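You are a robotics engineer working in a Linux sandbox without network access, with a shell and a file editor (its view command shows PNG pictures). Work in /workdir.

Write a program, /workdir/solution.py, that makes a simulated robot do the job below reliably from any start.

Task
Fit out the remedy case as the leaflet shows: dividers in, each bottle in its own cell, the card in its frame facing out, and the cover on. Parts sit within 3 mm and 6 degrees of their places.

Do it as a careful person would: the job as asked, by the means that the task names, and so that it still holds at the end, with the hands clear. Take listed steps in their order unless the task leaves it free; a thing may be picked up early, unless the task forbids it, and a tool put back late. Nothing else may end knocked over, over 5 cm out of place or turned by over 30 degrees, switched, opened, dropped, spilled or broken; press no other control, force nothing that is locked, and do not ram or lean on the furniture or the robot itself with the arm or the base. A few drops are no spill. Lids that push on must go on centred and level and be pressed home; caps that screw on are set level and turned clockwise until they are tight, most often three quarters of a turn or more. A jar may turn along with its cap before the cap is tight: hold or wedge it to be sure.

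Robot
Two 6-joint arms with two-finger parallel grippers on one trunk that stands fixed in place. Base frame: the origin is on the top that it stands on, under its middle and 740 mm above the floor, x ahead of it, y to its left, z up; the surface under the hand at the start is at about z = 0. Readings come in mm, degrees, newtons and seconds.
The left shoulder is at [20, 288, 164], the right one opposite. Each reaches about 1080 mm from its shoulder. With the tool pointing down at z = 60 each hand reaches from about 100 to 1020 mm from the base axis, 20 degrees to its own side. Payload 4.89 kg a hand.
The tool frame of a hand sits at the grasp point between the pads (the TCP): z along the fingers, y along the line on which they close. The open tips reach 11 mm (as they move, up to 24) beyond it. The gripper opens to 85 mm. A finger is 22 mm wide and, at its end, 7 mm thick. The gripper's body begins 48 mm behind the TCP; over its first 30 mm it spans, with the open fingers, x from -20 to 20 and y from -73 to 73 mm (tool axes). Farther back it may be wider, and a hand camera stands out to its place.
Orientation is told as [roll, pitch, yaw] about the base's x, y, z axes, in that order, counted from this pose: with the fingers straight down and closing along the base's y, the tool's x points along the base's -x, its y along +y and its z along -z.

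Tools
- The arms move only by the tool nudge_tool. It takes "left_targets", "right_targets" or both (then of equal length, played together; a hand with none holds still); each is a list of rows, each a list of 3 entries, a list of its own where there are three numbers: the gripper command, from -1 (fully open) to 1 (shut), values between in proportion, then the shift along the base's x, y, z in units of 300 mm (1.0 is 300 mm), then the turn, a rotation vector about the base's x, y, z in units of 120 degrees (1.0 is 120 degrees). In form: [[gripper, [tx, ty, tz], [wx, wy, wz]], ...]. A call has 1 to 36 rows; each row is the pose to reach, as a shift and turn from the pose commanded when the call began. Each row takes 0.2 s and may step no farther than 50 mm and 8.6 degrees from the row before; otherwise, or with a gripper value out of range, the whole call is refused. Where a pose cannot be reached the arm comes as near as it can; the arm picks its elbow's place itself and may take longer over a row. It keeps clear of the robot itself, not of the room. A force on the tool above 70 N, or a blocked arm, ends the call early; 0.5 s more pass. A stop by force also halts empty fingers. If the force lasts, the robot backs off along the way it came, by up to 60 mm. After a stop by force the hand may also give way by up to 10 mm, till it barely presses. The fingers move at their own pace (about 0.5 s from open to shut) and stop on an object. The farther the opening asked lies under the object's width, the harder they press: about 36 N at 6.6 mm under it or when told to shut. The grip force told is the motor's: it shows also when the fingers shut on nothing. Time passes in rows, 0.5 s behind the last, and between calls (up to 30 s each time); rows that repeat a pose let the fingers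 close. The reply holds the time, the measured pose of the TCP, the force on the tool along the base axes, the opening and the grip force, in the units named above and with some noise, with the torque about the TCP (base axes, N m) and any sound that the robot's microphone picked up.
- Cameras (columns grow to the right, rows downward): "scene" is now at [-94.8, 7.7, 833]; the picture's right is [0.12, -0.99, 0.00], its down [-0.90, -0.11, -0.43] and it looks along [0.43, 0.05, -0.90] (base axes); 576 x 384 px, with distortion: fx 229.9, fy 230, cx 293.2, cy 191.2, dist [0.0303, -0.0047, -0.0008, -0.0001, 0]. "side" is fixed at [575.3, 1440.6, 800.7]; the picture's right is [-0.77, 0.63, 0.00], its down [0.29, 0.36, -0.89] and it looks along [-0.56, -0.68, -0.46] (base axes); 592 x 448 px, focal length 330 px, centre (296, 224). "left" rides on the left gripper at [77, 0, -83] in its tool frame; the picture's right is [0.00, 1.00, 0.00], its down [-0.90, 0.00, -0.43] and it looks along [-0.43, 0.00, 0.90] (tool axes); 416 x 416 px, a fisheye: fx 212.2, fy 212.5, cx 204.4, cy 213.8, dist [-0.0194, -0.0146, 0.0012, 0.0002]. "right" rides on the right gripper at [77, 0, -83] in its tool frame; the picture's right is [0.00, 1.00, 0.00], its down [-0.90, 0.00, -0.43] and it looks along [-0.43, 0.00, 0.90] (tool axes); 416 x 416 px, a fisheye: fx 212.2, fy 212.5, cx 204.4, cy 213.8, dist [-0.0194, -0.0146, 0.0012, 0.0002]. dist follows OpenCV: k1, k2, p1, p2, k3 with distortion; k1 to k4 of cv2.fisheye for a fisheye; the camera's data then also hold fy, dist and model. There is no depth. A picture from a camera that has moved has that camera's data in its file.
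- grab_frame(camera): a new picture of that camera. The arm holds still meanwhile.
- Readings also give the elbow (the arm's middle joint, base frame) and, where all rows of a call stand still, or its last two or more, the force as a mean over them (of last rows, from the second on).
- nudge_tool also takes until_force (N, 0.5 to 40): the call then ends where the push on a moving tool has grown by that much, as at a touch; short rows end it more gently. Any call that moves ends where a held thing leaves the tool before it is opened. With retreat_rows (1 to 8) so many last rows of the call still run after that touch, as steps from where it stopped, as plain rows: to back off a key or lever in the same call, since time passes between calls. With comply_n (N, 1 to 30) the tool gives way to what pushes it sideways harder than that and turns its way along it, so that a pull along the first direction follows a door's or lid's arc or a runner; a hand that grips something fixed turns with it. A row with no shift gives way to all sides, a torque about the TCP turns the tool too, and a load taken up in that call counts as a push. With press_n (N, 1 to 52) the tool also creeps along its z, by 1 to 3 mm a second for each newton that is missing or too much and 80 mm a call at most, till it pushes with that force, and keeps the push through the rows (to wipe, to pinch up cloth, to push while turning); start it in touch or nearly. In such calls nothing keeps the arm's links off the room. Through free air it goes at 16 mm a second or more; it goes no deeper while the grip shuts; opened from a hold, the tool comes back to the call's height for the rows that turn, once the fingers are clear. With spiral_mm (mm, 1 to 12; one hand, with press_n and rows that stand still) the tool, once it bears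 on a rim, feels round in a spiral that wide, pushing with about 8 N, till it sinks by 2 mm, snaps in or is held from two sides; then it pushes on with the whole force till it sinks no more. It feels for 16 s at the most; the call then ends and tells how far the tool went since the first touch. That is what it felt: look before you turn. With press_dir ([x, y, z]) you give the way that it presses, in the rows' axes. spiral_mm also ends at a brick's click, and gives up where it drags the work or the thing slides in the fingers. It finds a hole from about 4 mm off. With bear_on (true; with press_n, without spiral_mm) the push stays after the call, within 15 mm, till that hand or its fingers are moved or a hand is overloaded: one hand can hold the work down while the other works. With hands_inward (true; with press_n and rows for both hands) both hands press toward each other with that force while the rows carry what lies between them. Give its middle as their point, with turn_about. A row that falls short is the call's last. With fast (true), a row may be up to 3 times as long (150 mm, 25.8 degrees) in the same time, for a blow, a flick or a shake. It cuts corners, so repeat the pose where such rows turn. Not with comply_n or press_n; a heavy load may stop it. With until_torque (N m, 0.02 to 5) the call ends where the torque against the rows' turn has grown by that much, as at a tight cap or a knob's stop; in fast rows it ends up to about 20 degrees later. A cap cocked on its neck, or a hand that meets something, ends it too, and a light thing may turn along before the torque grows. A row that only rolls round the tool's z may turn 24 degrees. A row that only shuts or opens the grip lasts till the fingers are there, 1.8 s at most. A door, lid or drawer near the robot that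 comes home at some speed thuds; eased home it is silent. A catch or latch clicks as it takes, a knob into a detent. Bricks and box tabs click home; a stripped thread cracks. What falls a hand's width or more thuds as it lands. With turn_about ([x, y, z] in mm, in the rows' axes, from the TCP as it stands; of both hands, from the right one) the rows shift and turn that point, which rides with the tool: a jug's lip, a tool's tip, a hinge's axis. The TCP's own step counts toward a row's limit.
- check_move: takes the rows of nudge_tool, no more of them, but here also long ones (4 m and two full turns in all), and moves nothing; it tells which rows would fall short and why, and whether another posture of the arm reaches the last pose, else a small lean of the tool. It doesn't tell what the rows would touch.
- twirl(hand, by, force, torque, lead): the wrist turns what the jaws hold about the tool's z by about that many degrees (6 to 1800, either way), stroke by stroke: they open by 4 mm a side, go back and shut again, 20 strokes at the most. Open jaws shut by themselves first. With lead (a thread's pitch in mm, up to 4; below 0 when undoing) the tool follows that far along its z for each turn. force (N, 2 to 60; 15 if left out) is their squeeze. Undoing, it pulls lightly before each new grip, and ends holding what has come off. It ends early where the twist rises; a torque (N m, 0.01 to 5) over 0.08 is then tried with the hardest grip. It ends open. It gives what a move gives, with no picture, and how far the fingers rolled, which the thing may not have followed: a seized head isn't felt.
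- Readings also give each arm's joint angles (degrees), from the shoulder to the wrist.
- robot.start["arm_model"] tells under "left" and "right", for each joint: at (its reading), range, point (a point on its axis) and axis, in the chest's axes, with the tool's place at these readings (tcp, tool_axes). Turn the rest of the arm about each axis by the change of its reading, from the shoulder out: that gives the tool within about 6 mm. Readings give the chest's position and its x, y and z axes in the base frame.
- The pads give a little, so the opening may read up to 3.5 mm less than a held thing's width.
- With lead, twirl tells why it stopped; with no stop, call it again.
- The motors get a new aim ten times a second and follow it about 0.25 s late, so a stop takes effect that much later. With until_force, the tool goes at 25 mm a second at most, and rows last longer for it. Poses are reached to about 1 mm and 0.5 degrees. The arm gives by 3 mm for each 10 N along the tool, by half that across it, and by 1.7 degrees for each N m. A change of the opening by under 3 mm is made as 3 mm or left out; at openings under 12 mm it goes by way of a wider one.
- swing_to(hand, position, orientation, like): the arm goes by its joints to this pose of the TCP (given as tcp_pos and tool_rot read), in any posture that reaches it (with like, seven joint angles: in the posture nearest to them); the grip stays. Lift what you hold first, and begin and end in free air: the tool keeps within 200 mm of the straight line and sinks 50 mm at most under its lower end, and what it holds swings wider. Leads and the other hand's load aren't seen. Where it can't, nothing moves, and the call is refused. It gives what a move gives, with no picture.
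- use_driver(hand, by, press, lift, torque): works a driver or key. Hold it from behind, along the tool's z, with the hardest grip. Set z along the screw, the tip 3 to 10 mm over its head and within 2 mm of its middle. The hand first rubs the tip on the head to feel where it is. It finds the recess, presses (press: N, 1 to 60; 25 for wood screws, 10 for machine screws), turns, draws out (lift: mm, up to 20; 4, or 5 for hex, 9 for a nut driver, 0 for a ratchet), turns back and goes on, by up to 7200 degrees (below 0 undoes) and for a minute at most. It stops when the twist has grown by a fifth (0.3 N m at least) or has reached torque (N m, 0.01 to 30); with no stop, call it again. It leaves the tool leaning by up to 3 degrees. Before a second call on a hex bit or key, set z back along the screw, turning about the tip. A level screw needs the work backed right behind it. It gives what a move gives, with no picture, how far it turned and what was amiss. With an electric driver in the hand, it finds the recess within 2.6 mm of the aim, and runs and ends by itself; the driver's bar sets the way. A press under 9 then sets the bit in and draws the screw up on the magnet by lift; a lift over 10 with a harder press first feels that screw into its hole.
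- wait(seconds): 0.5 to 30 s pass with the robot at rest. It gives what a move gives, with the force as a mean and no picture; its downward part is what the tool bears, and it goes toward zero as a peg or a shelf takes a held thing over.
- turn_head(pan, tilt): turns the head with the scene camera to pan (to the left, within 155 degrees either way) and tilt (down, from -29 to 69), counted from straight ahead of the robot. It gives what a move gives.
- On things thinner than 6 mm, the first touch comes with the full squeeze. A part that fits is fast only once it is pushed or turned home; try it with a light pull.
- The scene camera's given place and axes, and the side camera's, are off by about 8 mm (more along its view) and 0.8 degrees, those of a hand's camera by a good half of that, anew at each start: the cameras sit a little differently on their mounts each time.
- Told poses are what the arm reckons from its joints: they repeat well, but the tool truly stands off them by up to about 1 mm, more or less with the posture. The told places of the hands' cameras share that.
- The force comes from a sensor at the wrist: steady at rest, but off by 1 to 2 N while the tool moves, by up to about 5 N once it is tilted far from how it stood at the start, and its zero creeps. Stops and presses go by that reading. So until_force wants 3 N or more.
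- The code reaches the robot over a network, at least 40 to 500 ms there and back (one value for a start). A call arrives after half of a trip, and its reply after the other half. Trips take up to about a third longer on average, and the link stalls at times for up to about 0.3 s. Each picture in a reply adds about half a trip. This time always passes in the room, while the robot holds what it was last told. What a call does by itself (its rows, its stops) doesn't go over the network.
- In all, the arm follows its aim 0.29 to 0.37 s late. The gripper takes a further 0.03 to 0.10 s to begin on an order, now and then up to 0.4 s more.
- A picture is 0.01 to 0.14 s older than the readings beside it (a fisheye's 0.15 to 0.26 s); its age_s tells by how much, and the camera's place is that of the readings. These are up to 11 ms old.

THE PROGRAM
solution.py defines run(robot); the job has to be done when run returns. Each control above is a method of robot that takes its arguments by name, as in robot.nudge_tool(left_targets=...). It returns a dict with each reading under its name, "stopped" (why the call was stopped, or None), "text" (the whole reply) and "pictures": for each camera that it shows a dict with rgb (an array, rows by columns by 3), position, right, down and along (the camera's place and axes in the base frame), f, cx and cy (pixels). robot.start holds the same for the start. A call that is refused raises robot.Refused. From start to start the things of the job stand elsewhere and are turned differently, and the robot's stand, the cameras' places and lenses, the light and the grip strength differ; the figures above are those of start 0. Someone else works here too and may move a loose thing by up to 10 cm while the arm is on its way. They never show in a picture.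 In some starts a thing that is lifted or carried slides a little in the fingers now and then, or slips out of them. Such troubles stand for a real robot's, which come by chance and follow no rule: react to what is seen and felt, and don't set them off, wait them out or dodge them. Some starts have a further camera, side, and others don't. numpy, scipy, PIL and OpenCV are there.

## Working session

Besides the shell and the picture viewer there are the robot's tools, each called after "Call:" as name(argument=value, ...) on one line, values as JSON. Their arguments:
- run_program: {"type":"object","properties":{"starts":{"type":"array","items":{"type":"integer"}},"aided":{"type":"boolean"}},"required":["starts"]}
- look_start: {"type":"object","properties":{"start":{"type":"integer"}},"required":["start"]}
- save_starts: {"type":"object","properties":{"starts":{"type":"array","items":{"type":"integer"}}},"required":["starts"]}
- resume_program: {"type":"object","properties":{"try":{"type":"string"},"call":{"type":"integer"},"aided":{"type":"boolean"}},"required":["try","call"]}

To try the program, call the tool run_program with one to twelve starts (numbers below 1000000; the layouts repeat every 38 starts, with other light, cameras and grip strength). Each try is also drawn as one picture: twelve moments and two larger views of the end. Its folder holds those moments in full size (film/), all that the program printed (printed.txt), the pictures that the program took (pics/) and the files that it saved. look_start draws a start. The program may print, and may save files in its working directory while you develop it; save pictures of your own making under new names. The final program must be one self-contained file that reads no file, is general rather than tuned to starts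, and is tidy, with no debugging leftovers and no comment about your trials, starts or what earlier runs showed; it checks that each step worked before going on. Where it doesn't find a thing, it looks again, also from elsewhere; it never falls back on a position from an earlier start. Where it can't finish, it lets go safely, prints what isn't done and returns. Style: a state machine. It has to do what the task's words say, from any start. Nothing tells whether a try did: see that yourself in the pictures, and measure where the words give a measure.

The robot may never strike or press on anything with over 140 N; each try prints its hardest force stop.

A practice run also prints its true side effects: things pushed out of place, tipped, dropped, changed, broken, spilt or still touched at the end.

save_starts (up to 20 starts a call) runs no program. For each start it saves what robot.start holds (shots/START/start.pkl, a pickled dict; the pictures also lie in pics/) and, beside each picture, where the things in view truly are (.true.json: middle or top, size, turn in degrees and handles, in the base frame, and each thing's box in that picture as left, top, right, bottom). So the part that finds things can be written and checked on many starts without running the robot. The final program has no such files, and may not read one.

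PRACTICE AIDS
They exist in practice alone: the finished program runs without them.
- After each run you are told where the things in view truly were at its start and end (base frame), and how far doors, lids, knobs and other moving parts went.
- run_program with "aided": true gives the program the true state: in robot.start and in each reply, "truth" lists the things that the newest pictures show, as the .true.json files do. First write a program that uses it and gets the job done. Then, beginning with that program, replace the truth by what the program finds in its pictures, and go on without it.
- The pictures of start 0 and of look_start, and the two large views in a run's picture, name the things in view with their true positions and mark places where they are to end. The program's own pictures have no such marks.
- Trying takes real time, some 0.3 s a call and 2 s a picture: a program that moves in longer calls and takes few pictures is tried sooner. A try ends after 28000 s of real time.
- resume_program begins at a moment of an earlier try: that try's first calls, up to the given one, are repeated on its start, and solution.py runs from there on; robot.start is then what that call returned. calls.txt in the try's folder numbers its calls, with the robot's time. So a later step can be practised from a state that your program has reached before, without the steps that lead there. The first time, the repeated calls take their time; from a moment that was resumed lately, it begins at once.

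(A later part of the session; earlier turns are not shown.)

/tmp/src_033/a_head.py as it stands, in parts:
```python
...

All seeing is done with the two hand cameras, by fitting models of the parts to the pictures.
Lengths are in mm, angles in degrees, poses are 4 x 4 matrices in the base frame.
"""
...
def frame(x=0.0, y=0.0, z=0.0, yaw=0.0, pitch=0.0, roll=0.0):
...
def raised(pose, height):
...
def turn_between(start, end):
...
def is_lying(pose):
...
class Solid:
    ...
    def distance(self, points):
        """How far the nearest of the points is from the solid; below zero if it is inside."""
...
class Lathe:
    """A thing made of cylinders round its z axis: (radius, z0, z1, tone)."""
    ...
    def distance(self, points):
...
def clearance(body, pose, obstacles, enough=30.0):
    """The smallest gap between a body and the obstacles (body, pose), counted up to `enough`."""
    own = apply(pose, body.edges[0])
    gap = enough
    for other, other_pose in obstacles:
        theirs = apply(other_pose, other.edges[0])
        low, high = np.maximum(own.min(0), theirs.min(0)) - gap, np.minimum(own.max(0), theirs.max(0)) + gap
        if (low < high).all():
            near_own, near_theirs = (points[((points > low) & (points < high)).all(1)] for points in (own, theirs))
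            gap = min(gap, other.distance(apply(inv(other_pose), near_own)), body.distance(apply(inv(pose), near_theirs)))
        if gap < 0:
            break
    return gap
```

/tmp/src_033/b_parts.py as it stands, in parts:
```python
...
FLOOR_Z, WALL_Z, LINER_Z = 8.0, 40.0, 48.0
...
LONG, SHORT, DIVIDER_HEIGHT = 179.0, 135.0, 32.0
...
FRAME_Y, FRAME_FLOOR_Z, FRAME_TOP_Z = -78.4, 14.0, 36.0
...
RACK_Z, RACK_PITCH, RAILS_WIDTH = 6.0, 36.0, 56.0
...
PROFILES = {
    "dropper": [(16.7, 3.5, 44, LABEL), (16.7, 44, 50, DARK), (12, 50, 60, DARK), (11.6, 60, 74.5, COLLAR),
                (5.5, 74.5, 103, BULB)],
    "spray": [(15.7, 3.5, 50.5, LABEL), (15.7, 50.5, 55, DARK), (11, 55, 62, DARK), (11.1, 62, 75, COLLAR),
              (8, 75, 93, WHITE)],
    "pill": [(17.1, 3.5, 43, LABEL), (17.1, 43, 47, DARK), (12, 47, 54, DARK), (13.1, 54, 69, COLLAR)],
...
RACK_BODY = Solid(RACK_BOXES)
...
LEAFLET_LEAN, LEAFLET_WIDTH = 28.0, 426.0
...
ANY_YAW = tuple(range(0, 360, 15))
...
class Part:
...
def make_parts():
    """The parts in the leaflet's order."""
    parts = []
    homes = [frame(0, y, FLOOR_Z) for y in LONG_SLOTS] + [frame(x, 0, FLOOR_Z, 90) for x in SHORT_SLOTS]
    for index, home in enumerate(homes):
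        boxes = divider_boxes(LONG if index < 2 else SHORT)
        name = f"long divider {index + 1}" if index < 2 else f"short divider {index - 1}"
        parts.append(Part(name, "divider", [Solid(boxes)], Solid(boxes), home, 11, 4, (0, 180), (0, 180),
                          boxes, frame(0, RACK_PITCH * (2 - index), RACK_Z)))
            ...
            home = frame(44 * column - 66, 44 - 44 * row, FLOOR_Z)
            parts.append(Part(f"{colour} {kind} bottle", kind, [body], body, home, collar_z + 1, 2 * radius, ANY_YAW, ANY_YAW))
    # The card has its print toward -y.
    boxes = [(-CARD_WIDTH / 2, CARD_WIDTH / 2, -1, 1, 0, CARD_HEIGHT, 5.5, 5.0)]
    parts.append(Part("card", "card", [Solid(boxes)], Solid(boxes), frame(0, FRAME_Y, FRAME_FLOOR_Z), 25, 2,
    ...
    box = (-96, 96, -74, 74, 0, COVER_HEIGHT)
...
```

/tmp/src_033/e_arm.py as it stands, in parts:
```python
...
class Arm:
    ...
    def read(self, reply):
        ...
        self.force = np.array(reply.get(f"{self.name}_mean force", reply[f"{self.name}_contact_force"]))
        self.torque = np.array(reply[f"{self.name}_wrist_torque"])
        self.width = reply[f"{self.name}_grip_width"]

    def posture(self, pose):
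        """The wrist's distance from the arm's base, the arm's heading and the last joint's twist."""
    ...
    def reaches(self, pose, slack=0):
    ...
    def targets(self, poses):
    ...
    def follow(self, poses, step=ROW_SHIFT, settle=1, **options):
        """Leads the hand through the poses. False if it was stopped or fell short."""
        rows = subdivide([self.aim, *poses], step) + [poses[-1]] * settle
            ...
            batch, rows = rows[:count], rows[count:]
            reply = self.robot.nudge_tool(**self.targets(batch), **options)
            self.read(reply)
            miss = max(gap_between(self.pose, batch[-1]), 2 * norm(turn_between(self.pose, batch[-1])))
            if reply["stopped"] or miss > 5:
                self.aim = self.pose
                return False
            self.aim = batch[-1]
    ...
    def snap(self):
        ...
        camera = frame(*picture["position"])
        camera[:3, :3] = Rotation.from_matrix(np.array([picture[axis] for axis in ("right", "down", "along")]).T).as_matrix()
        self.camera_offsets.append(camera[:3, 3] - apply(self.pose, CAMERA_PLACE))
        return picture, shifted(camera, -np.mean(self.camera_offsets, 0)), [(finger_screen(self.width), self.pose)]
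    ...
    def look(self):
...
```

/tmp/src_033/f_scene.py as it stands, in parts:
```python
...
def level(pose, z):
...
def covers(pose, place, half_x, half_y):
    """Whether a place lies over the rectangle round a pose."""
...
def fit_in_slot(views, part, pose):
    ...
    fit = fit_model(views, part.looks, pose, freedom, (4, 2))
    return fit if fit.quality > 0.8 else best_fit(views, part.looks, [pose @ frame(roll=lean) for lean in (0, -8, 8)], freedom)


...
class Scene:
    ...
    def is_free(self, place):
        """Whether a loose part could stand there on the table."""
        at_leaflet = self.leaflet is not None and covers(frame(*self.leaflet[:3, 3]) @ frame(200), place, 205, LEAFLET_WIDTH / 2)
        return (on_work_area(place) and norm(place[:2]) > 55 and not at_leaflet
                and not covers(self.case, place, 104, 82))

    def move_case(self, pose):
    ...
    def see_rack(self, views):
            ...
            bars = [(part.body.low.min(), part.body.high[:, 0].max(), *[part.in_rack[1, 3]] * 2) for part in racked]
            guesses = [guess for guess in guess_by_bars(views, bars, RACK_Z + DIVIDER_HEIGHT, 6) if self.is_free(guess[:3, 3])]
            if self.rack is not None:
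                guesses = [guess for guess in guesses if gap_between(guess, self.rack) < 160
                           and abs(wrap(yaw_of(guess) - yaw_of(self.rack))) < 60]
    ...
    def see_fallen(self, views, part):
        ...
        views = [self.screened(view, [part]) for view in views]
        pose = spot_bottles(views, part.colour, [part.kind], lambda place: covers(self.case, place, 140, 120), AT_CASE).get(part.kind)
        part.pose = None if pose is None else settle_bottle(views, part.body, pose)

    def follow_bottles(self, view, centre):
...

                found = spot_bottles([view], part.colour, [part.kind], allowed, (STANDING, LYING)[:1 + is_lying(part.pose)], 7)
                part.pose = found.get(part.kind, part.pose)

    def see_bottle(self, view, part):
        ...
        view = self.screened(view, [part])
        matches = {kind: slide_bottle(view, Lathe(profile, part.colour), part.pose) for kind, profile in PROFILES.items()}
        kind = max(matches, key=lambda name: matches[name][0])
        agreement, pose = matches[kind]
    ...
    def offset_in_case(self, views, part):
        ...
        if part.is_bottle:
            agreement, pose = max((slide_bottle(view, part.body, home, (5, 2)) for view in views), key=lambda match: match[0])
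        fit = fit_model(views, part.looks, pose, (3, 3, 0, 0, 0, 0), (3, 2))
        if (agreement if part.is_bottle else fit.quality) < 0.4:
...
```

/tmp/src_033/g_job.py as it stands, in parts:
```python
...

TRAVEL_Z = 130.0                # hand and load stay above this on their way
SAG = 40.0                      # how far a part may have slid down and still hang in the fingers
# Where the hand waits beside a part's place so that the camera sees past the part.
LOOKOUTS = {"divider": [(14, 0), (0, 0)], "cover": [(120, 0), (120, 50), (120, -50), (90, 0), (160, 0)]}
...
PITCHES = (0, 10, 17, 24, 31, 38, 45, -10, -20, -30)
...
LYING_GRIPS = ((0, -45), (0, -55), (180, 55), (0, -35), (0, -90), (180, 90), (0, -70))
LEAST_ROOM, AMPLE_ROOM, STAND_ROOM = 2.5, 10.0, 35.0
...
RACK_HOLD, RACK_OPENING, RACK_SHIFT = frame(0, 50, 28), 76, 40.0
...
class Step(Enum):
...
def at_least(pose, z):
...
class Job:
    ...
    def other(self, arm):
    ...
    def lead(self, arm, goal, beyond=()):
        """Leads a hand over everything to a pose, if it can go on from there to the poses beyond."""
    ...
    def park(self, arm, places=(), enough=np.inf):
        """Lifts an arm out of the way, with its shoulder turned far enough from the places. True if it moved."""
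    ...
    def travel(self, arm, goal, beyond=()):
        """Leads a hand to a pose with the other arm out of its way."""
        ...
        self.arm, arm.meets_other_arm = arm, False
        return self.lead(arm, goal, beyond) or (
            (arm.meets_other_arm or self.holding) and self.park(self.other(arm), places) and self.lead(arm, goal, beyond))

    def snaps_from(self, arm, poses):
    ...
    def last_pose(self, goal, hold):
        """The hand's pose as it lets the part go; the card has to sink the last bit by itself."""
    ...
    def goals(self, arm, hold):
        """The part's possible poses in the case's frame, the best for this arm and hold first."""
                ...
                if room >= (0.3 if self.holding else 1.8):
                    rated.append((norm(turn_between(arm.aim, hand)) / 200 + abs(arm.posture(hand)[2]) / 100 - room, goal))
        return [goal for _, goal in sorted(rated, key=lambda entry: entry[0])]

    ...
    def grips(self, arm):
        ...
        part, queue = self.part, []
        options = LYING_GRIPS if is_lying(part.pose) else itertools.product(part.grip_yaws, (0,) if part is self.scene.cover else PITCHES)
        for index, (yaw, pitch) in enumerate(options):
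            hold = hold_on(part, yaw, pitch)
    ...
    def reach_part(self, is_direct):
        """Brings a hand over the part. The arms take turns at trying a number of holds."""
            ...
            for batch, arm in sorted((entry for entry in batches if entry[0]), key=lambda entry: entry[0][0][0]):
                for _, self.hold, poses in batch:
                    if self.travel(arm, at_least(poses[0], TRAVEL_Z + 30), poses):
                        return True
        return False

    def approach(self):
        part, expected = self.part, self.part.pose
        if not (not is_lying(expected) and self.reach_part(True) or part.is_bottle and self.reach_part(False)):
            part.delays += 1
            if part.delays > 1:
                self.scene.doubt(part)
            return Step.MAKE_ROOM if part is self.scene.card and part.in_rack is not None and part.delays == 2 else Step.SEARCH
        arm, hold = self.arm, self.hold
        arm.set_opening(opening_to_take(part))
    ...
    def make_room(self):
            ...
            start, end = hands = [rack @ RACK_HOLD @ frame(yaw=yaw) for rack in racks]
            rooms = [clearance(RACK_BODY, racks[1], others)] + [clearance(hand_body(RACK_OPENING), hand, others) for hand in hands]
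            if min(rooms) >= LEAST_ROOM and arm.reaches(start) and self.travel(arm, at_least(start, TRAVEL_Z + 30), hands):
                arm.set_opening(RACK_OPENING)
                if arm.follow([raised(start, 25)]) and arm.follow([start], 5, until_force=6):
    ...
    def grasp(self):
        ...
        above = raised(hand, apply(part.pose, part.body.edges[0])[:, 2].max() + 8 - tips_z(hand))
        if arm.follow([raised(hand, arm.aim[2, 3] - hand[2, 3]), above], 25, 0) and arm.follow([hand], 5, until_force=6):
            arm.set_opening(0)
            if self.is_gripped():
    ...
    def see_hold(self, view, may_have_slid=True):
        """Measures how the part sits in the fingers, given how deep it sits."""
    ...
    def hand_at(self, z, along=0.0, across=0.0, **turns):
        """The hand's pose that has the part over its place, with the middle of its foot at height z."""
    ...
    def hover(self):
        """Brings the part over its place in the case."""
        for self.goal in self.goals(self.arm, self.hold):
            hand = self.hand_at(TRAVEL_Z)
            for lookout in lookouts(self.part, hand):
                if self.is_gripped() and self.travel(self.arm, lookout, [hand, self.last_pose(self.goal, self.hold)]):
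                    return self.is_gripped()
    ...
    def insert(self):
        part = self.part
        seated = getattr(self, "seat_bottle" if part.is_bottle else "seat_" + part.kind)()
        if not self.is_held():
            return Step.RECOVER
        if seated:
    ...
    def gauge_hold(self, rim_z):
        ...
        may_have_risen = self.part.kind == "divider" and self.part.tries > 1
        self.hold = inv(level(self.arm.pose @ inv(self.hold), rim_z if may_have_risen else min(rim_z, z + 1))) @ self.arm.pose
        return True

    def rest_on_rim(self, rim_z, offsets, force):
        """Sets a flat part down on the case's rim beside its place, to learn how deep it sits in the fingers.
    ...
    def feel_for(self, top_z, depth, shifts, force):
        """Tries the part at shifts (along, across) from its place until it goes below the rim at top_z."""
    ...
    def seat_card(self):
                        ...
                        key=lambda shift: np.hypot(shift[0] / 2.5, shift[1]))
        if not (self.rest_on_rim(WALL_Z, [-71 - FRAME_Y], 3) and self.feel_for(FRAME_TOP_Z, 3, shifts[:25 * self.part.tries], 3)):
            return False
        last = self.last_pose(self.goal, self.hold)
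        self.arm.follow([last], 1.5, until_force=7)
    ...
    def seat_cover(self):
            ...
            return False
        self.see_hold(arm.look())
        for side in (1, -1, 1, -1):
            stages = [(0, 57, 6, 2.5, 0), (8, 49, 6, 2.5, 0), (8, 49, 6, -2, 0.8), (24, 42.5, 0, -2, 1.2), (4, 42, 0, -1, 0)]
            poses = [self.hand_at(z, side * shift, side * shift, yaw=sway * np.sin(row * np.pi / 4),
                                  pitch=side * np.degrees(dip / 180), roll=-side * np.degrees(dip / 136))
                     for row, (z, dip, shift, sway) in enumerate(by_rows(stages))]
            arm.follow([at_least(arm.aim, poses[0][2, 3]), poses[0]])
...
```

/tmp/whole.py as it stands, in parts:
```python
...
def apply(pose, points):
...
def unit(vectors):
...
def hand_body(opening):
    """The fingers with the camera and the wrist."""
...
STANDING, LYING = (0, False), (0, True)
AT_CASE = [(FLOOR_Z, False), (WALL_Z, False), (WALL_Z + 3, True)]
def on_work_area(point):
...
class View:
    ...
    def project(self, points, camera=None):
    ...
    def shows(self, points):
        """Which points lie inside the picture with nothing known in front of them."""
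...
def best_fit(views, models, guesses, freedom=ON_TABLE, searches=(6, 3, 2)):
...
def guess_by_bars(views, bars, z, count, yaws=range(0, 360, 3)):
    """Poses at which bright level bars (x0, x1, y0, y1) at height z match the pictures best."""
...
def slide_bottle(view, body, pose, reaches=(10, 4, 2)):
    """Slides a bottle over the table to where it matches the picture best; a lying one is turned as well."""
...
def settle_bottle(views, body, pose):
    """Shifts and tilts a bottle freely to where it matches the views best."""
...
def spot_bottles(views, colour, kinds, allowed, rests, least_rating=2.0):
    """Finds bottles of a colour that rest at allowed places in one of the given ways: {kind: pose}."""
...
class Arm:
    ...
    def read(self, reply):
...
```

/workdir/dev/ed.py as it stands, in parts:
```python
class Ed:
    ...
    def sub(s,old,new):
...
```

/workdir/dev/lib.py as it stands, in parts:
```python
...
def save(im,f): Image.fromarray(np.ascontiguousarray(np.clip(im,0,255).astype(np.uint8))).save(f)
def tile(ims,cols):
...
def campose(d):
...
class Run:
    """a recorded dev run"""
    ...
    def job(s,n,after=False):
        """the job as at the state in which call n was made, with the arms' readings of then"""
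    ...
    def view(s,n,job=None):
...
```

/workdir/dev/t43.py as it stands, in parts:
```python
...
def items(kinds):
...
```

View /workdir/v/leaf12.png

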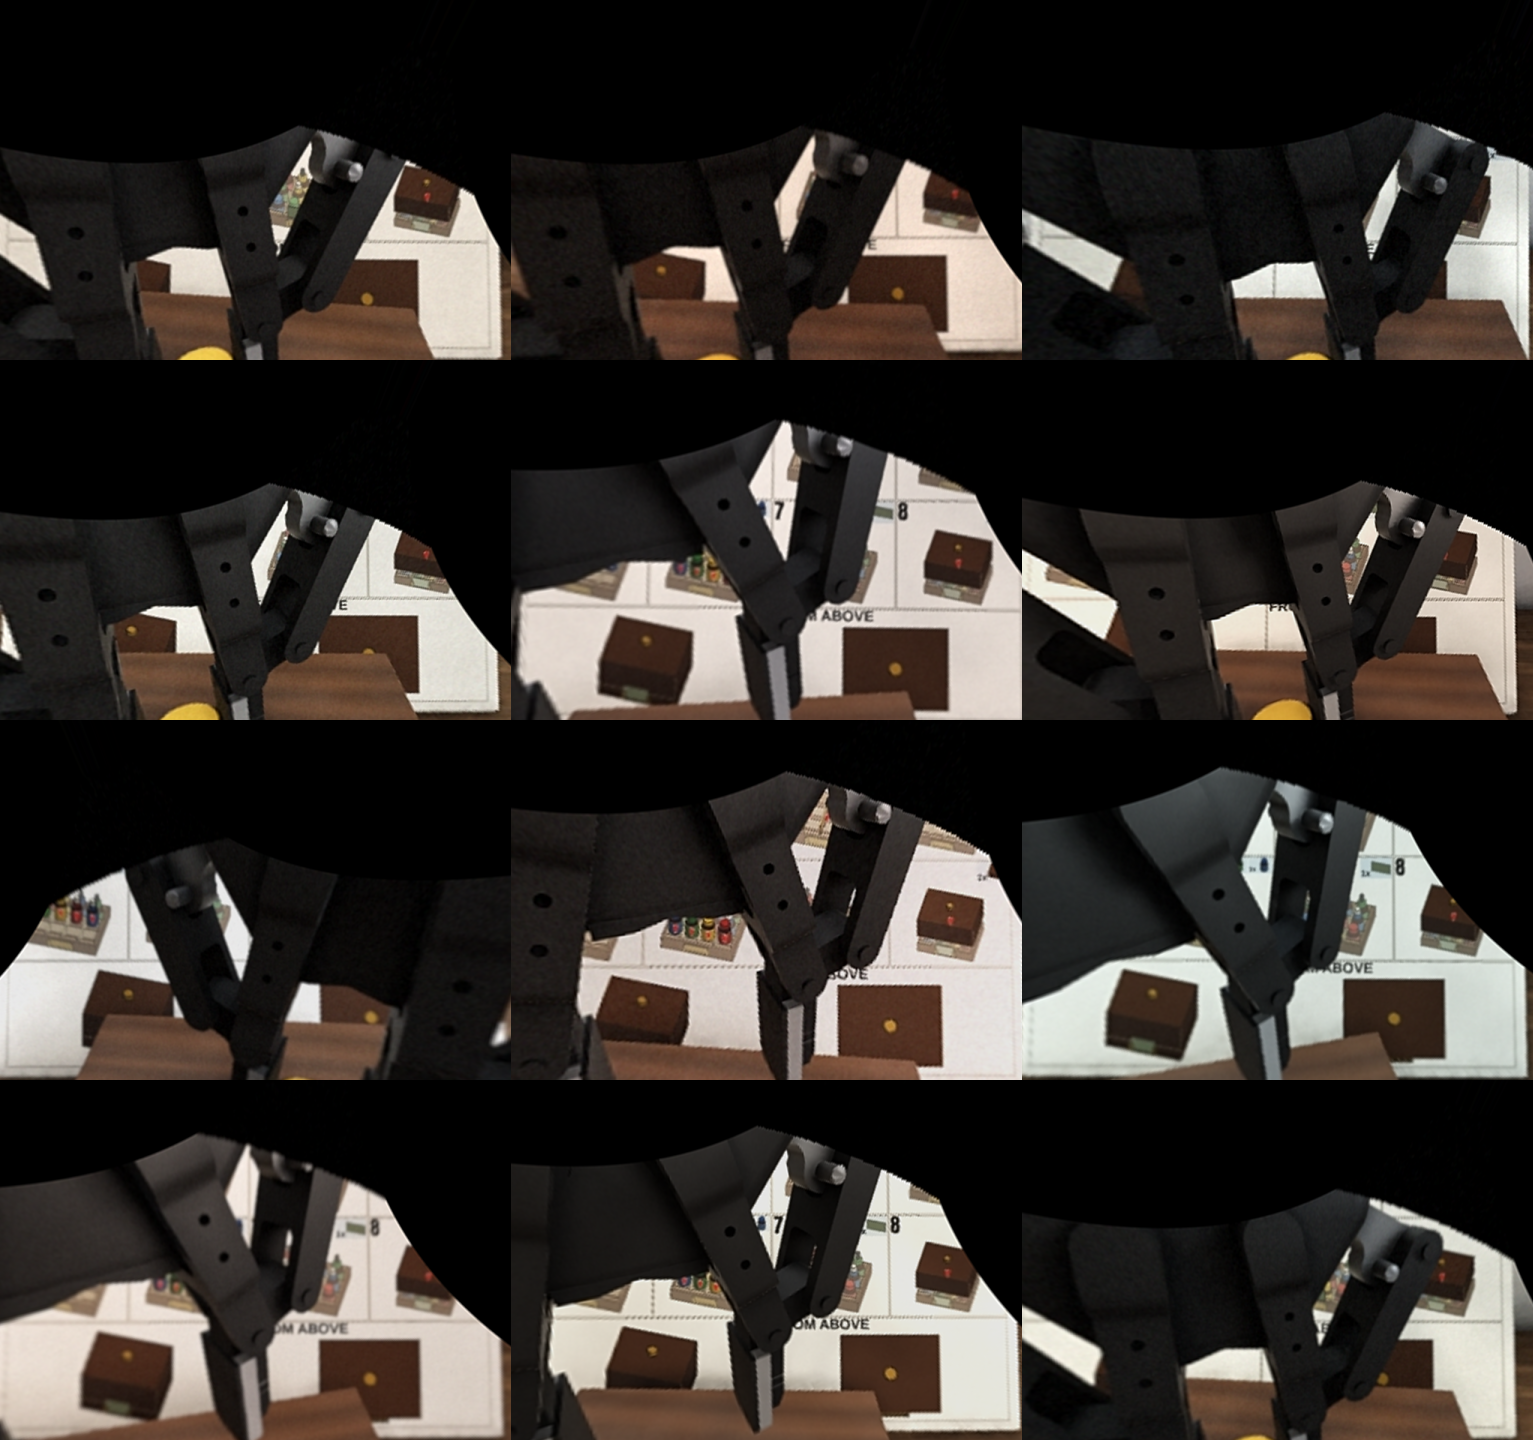

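```bash
cd /workdir/dev; cat > t68.py <<'E'
from lib import *
def rect(name):
    r=Run(name); job=r.job(60); L=job.scene.leaflet
    us,vs=np.meshgrid(np.arange(213,-213,-0.5),np.arange(290,90,-0.5))
    P=apply(L,np.stack([0*us,us,vs],-1).reshape(-1,3)); C=P.reshape(*us.shape,3)[::30,::30].reshape(-1,3)
    best=[]
    for n in range(len(r.rec)):
        if r.rec[n][0]!='grab_frame': continue
        d=list(r.rec[n][2]['pictures'].values())[0]; c=campose(d)
        ray=apply(L,[0,0,190])-c[:3,3]
        if unit(ray)@c[:3,2]<0.4: continue
        v=r.view(n); sh=v.shows(C).mean()
        best.append((sh**3*abs(unit(ray)@L[:3,0])**.5/norm(ray),n))
    n=max(best)[1]; v=r.view(n)
    px=v.project(P).reshape(*us.shape,2).astype(np.float32)
    im=cv2.remap(v.rgb,px,None,cv2.INTER_CUBIC)
    return cv2.resize(np.clip(im*230/np.percentile(im,98),0,255),None,fx=0.75,fy=0.75,interpolation=cv2.INTER_AREA)
names=sorted(n for n in os.listdir('../runs') if n.startswith('034'))
save(tile([rect(n) for n in names],3),'../v/leaf12.png')
E
python3 t68.py; ls -t ../v | wc -l; ls ../runs | cut -c1-3 | uniq | tr '\n' ' '; ls ../runs/00[1-7]* | head -60
```

```text
23
003 004 005 006 007 008 009 010 011 012 013 014 015 016 017 018 019 020 021 022 023 024 025 026 027 028 029 030 031 032 033 034 ../runs/003_start29:
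pics

../runs/004_start0:
calls.txt
film
film.png
leaf0.pkl
leaf1.pkl
leaf2.pkl
leaf3.pkl
obl0.pkl
obl1.pkl
pics
printed.txt
solution.py
top0.pkl
top1.pkl
top2.pkl
top3.pkl

../runs/005_start0:
bot0.pkl
bot1.pkl
bot2.pkl
calls.txt
card0.pkl
case00.pkl
case01.pkl
case02.pkl
case03.pkl
case04.pkl
case05.pkl
case06.pkl
case07.pkl
close0.pkl
close1.pkl
close2.pkl
close3.pkl
close4.pkl
cover0.pkl
cover1.pkl
film
film.png
frame0.pkl
pics
printed.txt
rack0.pkl
rack1.pkl
rack2.pkl
solution.py

../runs/006_start0:
at.pkl
calls.txt
film
film.png
fing0.pkl
fing10.pkl
fing5.pkl
```

View /workdir/v/leaf12.png

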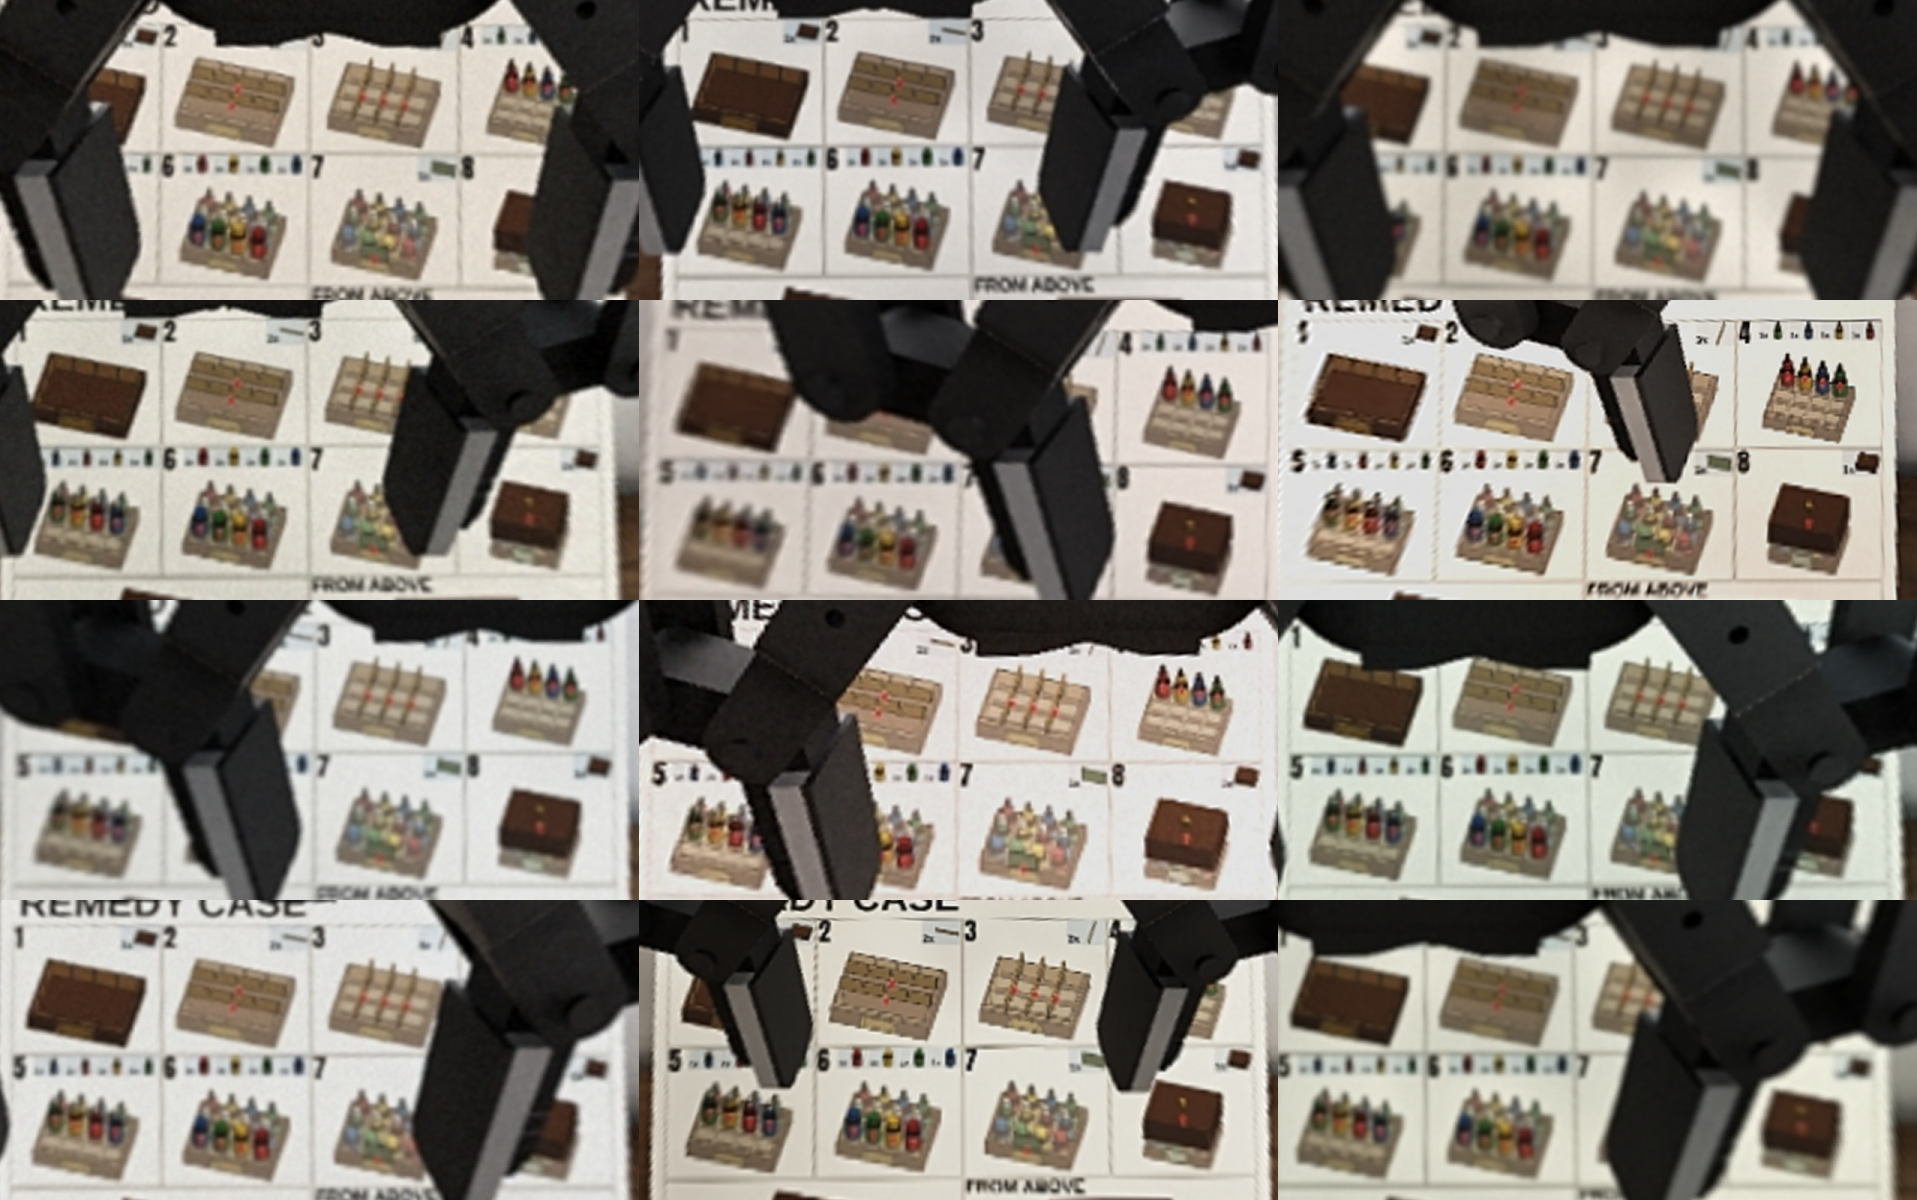

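```bash
cd /workdir; awk 'length>120 {print FILENAME":"FNR": "length}' src/*.py; python3 - <<'E'
import re,glob,ast
src=''.join(open(f).read() for f in sorted(glob.glob('/workdir/src/[a-y]_*.py')))
tree=ast.parse(src)
names=set()
for n in ast.walk(tree):
    if isinstance(n,(ast.FunctionDef,ast.ClassDef)): names.add(n.name)
    if isinstance(n,ast.Name) and isinstance(n.ctx,ast.Store): names.add(n.id)
    if isinstance(n,ast.Attribute) and isinstance(n.ctx,ast.Store): names.add(n.attr)
    if isinstance(n,ast.alias): names.add(n.asname or n.name)
    if isinstance(n,ast.arg): names.add(n.arg)
print([n for n in sorted(names) if len(re.findall(r'\b'+re.escape(n)+r'\b',src))<2])
E
python3 -m pyflakes --version; cat dev/t59.py | head -30; python3 dev/t59.py 2>/dev/null | tail -70
```

```text
src/a_head.py:192: 122
src/b_parts.py:130: 127
src/e_arm.py:140: 125
src/f_scene.py:26: 127
src/f_scene.py:65: 129
src/f_scene.py:106: 127
src/f_scene.py:153: 134
src/f_scene.py:165: 127
src/f_scene.py:171: 122
src/f_scene.py:207: 126
src/g_job.py:159: 122
src/g_job.py:257: 122
src/g_job.py:294: 138
src/g_job.py:338: 127
src/g_job.py:360: 131
src/g_job.py:361: 123
src/g_job.py:386: 121
src/g_job.py:471: 126
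src/g_job.py:508: 130
src/g_job.py:557: 125
['approach', 'carry', 'check', 'choose', 'finish', 'grasp', 'insert', 'inspect', 'make_room', 'recover', 'release', 'seat_card', 'seat_cover', 'seat_divider', 'set_aside', 'survey', 'torque']
import glob,re,os,collections
tot=collections.Counter(); n=0
for f in sorted(glob.glob('/workdir/runs/*/log.txt')):
    run=f.split('/')[-2]
    L=open(f).read().split('\n'); st=None; prev=None
    if not any(l.startswith('SURVEY') for l in L): continue
    out=[]
    for i,l in enumerate(L):
        m=re.match(r'([A-Z_]+) ?(.*)',l)
        if m: 
            st=m.groups()
            if st[0]=='CARRY': tot[st[1].split()[-1] if 'divider' not in st[1] else 'divider']+=1
        if 'left the tool' in l and (prev is None or i-prev>6):
            p=re.search(r'#(\d+).*pos \[(.*?)\]',l); out.append('%s/%s #%s z%s'%(st[1].replace(' bottle',''),st[0][:3],p.group(1),p.group(2).split(',')[2]))
        if 'left the tool' in l: prev=i
    n+=1
    if out: print(run,'; '.join(out))
print(n,tot)
015_start5 red pill/CAR #438 z 118.2
020_start17 cover/CAR #452 z 146.6
020_start32 blue pill/CAR #335 z 117.9
021_start3 blue pill/CAR #345 z 208.4
021_start34 short divider 1/CAR #107 z 83.4
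021_start36 green pill/CAR #441 z 208.4
023_start33 cover/CAR #661 z 181.0
023_start5 cover/CAR #680 z 166.6; cover/CAR #720 z 214.8
024_start3 long divider 2/CAR #176 z 105.4; short divider 3/CAR #379 z 96.8
024_start5 short divider 2/CAR #264 z 113.6
025_start3 green spray/CAR #376 z 158.4; red spray/CAR #530 z 143.8
025_start30 short divider 3/CAR #210 z 142.2
025_start36 long divider 2/CAR #82 z 115.7
026_start2 yellow pill/CAR #653 z 208.7
026_start23 green dropper/CAR #313 z 152.0
026_start36 long divider 1/CAR #57 z 167.8
029_start20 long divider 2/CAR #90 z 122.3
029_start3 short divider 2/CAR #140 z 108.1; short divider 2/CAR #182 z 104.2; short divider 2/CAR #224 z 101.1; red dropper/CAR #319 z 178.6
030_start48 blue spray/CAR #343 z 157.7
030_start55 long divider 1/INS #70 z 65.7
030_start58 red dropper/CAR #205 z 155.5
031_start50 blue pill/CAR #322 z 136.0; green pill/CAR #378 z 167.4
032_start41 long divider 2/CAR #90 z 153.1
032_start43 long divider 1/CAR #57 z 111.5
033_start40 short divider 1/CAR #112 z 112.1; red dropper/CAR #302 z 158.0
034_start69 green pill/CAR #338 z 153.7
034_start71 red pill/CAR #371 z 161.5
034_start75 cover/CAR #518 z 207.5
136 Counter({'bottle': 1275, 'divider': 724, 'card': 93, 'cover': 77})
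python3.13: No module named pyflakes
```

```bash
cd /workdir/dev; cat ed.py; cat > e70.py <<'E'
from ed import Ed
Ed('a_head.py').sub('''All seeing is done with the two hand cameras, by fitting models of the parts to the pictures.
Lengths''','''The job is a state machine (Step, Job). After SURVEY, each part goes through CHOOSE, APPROACH, GRASP,
CARRY, INSERT, RELEASE and CHECK; the other states deal with parts that were moved, are hard to get at,
won't go in or have slipped. All seeing is done with the two hand cameras, by fitting models of the
parts to the pictures.

Lengths''').sub('''            gap = min(gap, other.distance(apply(inv(other_pose), near_own)), body.distance(apply(inv(pose), near_theirs)))
''','''            gap = min(gap, other.distance(apply(inv(other_pose), near_own)),
                      body.distance(apply(inv(pose), near_theirs)))
''').save()
Ed('b_parts.py').sub('''            parts.append(Part(f"{colour} {kind} bottle", kind, [body], body, home, collar_z + 1, 2 * radius, ANY_YAW, ANY_YAW))
''','''            parts.append(Part(f"{colour} {kind} bottle", kind, [body], body, home, collar_z + 1, 2 * radius,
                              ANY_YAW, ANY_YAW))
''').save()
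Ed('e_arm.py').sub('''        self.torque = np.array(reply[f"{self.name}_wrist_torque"])
''','').sub('''        camera[:3, :3] = Rotation.from_matrix(np.array([picture[axis] for axis in ("right", "down", "along")]).T).as_matrix()
''','''        axes = np.array([picture[axis] for axis in ("right", "down", "along")])
        camera[:3, :3] = Rotation.from_matrix(axes.T).as_matrix()
''').sub('''            reply = self.robot.nudge_tool(**self.targets(batch), **options)
            self.read(reply)
''','''            try:
                reply = self.robot.nudge_tool(**self.targets(batch), **options)
            except self.robot.Refused:
                return False
            self.read(reply)
''').sub('False if it was stopped or fell short.','False if it was refused or stopped, or fell short.').save()
Ed('f_scene.py').sub('''    return fit if fit.quality > 0.8 else best_fit(views, part.looks, [pose @ frame(roll=lean) for lean in (0, -8, 8)], freedom)
''','''    if fit.quality > 0.8:
        return fit
    return best_fit(views, part.looks, [pose @ frame(roll=lean) for lean in (0, -8, 8)], freedom)
''').sub('''        at_leaflet = self.leaflet is not None and covers(frame(*self.leaflet[:3, 3]) @ frame(200), place, 205, LEAFLET_WIDTH / 2)
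        return (on_work_area(place) and norm(place[:2]) > 55 and not at_leaflet
                and not covers(self.case, place, 104, 82))
''','''        behind_leaflet = None if self.leaflet is None else frame(*self.leaflet[:3, 3]) @ frame(200)
        return (on_work_area(place) and norm(place[:2]) > 55 and not covers(self.case, place, 104, 82)
                and not covers(behind_leaflet, place, 205, LEAFLET_WIDTH / 2))
''').sub('''            guesses = [guess for guess in guess_by_bars(views, bars, RACK_Z + DIVIDER_HEIGHT, 6) if self.is_free(guess[:3, 3])]
''','''            guesses = [guess for guess in guess_by_bars(views, bars, RACK_Z + DIVIDER_HEIGHT, 6)
                       if self.is_free(guess[:3, 3])]
''').sub('''        pose = spot_bottles(views, part.colour, [part.kind], lambda place: covers(self.case, place, 140, 120), AT_CASE).get(part.kind)
        part.pose = None if pose is None else settle_bottle(views, part.body, pose)
''','''        found = spot_bottles(views, part.colour, [part.kind], lambda place: covers(self.case, place, 140, 120), AT_CASE)
        part.pose = settle_bottle(views, part.body, found[part.kind]) if found else None
''').sub('''                found = spot_bottles([view], part.colour, [part.kind], allowed, (STANDING, LYING)[:1 + is_lying(part.pose)], 7)
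                part.pose = found.get(part.kind, part.pose)
''','''                rests = (STANDING, LYING) if is_lying(part.pose) else (STANDING,)
                part.pose = spot_bottles([view], part.colour, [part.kind], allowed, rests, 7).get(part.kind, part.pose)
''').sub('''        matches = {kind: slide_bottle(view, Lathe(profile, part.colour), part.pose) for kind, profile in PROFILES.items()}
''','''        matches = {kind: slide_bottle(view, Lathe(PROFILES[kind], part.colour), part.pose) for kind in PROFILES}
''').sub('''            agreement, pose = max((slide_bottle(view, part.body, home, (5, 2)) for view in views), key=lambda match: match[0])
''','''            matches = [slide_bottle(view, part.body, home, (5, 2)) for view in views]
            agreement, pose = max(matches, key=lambda match: match[0])
''').save()
Ed('g_job.py').sub('''        return self.lead(arm, goal, beyond) or (
            (arm.meets_other_arm or self.holding) and self.park(self.other(arm), places) and self.lead(arm, goal, beyond))
''','''        if self.lead(arm, goal, beyond):
            return True
        may_be_in_way = arm.meets_other_arm or self.holding
        return may_be_in_way and self.park(self.other(arm), places) and self.lead(arm, goal, beyond)
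''').sub('''                    rated.append((norm(turn_between(arm.aim, hand)) / 200 + abs(arm.posture(hand)[2]) / 100 - room, goal))
''','''                    turning = norm(turn_between(arm.aim, hand)) / 200 + abs(arm.posture(hand)[2]) / 100
                    rated.append((turning - room, goal))
''').sub('''        options = LYING_GRIPS if is_lying(part.pose) else itertools.product(part.grip_yaws, (0,) if part is self.scene.cover else PITCHES)
''','''        pitches = (0,) if part is self.scene.cover else PITCHES
        options = LYING_GRIPS if is_lying(part.pose) else itertools.product(part.grip_yaws, pitches)
''').sub('''                for _, self.hold, poses in batch:
                    if self.travel(arm, at_least(poses[0], TRAVEL_Z + 30), poses):
                        return True
''','''                for _, hold, poses in batch:
                    if self.travel(arm, at_least(poses[0], TRAVEL_Z + 30), poses):
                        self.hold = hold
                        return True
''').sub('''        if not (not is_lying(expected) and self.reach_part(True) or part.is_bottle and self.reach_part(False)):
''','''        is_reached = not is_lying(expected) and self.reach_part(is_direct=True)
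        if not is_reached and not (part.is_bottle and self.reach_part(is_direct=False)):
''').sub('''            return Step.MAKE_ROOM if part is self.scene.card and part.in_rack is not None and part.delays == 2 else Step.SEARCH
''','''            is_hemmed_in = part is self.scene.card and part.in_rack is not None and part.delays == 2
            return Step.MAKE_ROOM if is_hemmed_in else Step.SEARCH
''').sub('''            rooms = [clearance(RACK_BODY, racks[1], others)] + [clearance(hand_body(RACK_OPENING), hand, others) for hand in hands]
            if min(rooms) >= LEAST_ROOM and arm.reaches(start) and self.travel(arm, at_least(start, TRAVEL_Z + 30), hands):
''','''            room = min(clearance(RACK_BODY, racks[1], others),
                       *(clearance(hand_body(RACK_OPENING), hand, others) for hand in hands))
            if room >= LEAST_ROOM and arm.reaches(start) and self.travel(arm, at_least(start, CRUISE_Z), hands):
''').sub('''        if arm.follow([raised(hand, arm.aim[2, 3] - hand[2, 3]), above], 25, 0) and arm.follow([hand], 5, until_force=6):
''','''        is_above = arm.follow([raised(hand, arm.aim[2, 3] - hand[2, 3]), above], 25, 0)
        if is_above and arm.follow([hand], 5, until_force=6):
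''').sub('''        self.hold = inv(level(self.arm.pose @ inv(self.hold), rim_z if may_have_risen else min(rim_z, z + 1))) @ self.arm.pose
''','''        resting = level(self.arm.pose @ inv(self.hold), rim_z if may_have_risen else min(rim_z, z + 1))
        self.hold = inv(resting) @ self.arm.pose
''').sub('''        if not (self.rest_on_rim(WALL_Z, [-71 - FRAME_Y], 3) and self.feel_for(FRAME_TOP_Z, 3, shifts[:25 * self.part.tries], 3)):
            return False
''','''        if not self.rest_on_rim(WALL_Z, [-71 - FRAME_Y], 3):
            return False
        if not self.feel_for(FRAME_TOP_Z, 3, shifts[:25 * self.part.tries], 3):
            return False
''').sub('''            stages = [(0, 57, 6, 2.5, 0), (8, 49, 6, 2.5, 0), (8, 49, 6, -2, 0.8), (24, 42.5, 0, -2, 1.2), (4, 42, 0, -1, 0)]
''','').sub('''        self.see_hold(arm.look())
        for side in (1, -1, 1, -1):
''','''        self.see_hold(arm.look())
        # Rows, height, the corner's dip, the shift toward that corner and the sway.
        stages = [(0, 57, 6, 2.5, 0), (8, 49, 6, 2.5, 0), (8, 49, 6, -2, 0.8), (24, 42.5, 0, -2, 1.2),
                  (4, 42, 0, -1, 0)]
        for side in (1, -1, 1, -1):
''').sub('''        for self.goal in self.goals(self.arm, self.hold):
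            hand = self.hand_at(TRAVEL_Z)
''','''        for goal in self.goals(self.arm, self.hold):
            self.goal = goal
            hand = self.hand_at(TRAVEL_Z)
''').sub('self.travel(self.arm, lookout, [hand, self.last_pose(self.goal, self.hold)])','self.travel(self.arm, lookout, [hand, self.last_pose(goal, self.hold)])'
).sub('''        part = self.part
        seated = getattr(self, "seat_bottle" if part.is_bottle else "seat_" + part.kind)()
''','''        part = self.part
        seats = {"divider": self.seat_divider, "card": self.seat_card, "cover": self.seat_cover}
        seated = seats.get(part.kind, self.seat_bottle)()
''').sub('''TRAVEL_Z = 130.0                # hand and load stay above this on their way
''','''TRAVEL_Z = 130.0                # hand and load stay above this on their way
CRUISE_Z = TRAVEL_Z + 30        # the height of an empty hand's TCP on its way
''').save()
s=open('/workdir/src/g_job.py').read()
a,b=s.split('SAG = 40.0',1); s=a+'SAG = 40.0'+b.replace('TRAVEL_Z + 30','CRUISE_Z'); open('/workdir/src/g_job.py','w').write(s)
E
python3 e70.py; cd ..; awk 'length>120 {print FILENAME":"FNR": "length}' src/*.py; grep -n 'self.hold' src/g_job.py | head -12
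```

```text
class Ed:
    def __init__(s,name): s.p='/workdir/src/'+name; s.s=open(s.p).read()
    def sub(s,old,new):
        assert s.s.count(old)==1,(s.s.count(old),old); s.s=s.s.replace(old,new); return s
    def between(s,a,b,new):
        assert s.s.count(a)==1,(s.s.count(a),a); i=s.s.index(a); j=s.s.index(b,i) if b else len(s.s); s.s=s.s[:i]+new+s.s[j:]; return s
    def save(s): open(s.p,'w').write(s.s)
77:        self.hold = None            # the hand's pose in that part's frame
80:        self.holding = self.is_mapped = self.is_inspected = False
104:            shoulders = [shoulder] + [self.other(arm).shoulder(self.other(arm).aim)] * self.holding
123:        hold = self.hold if self.holding and arm is self.arm else None
153:        poses = [goal, *beyond] + [arm.aim] * self.holding
155:        if self.holding:
156:            self.part.pose = arm.aim @ inv(self.hold)
161:        may_be_in_way = arm.meets_other_arm or self.holding
257:            if arm.reaches(hand, slack=3 * self.holding):
259:                if room >= (0.3 if self.holding else 1.8):
334:                        self.hold = hold
347:        arm, hold = self.arm, self.hold
```

```bash
cd /workdir; python3 dev/build.py dev; rm -rf /tmp/src_035; cp -r src /tmp/src_035
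```

```text
(no output)
```

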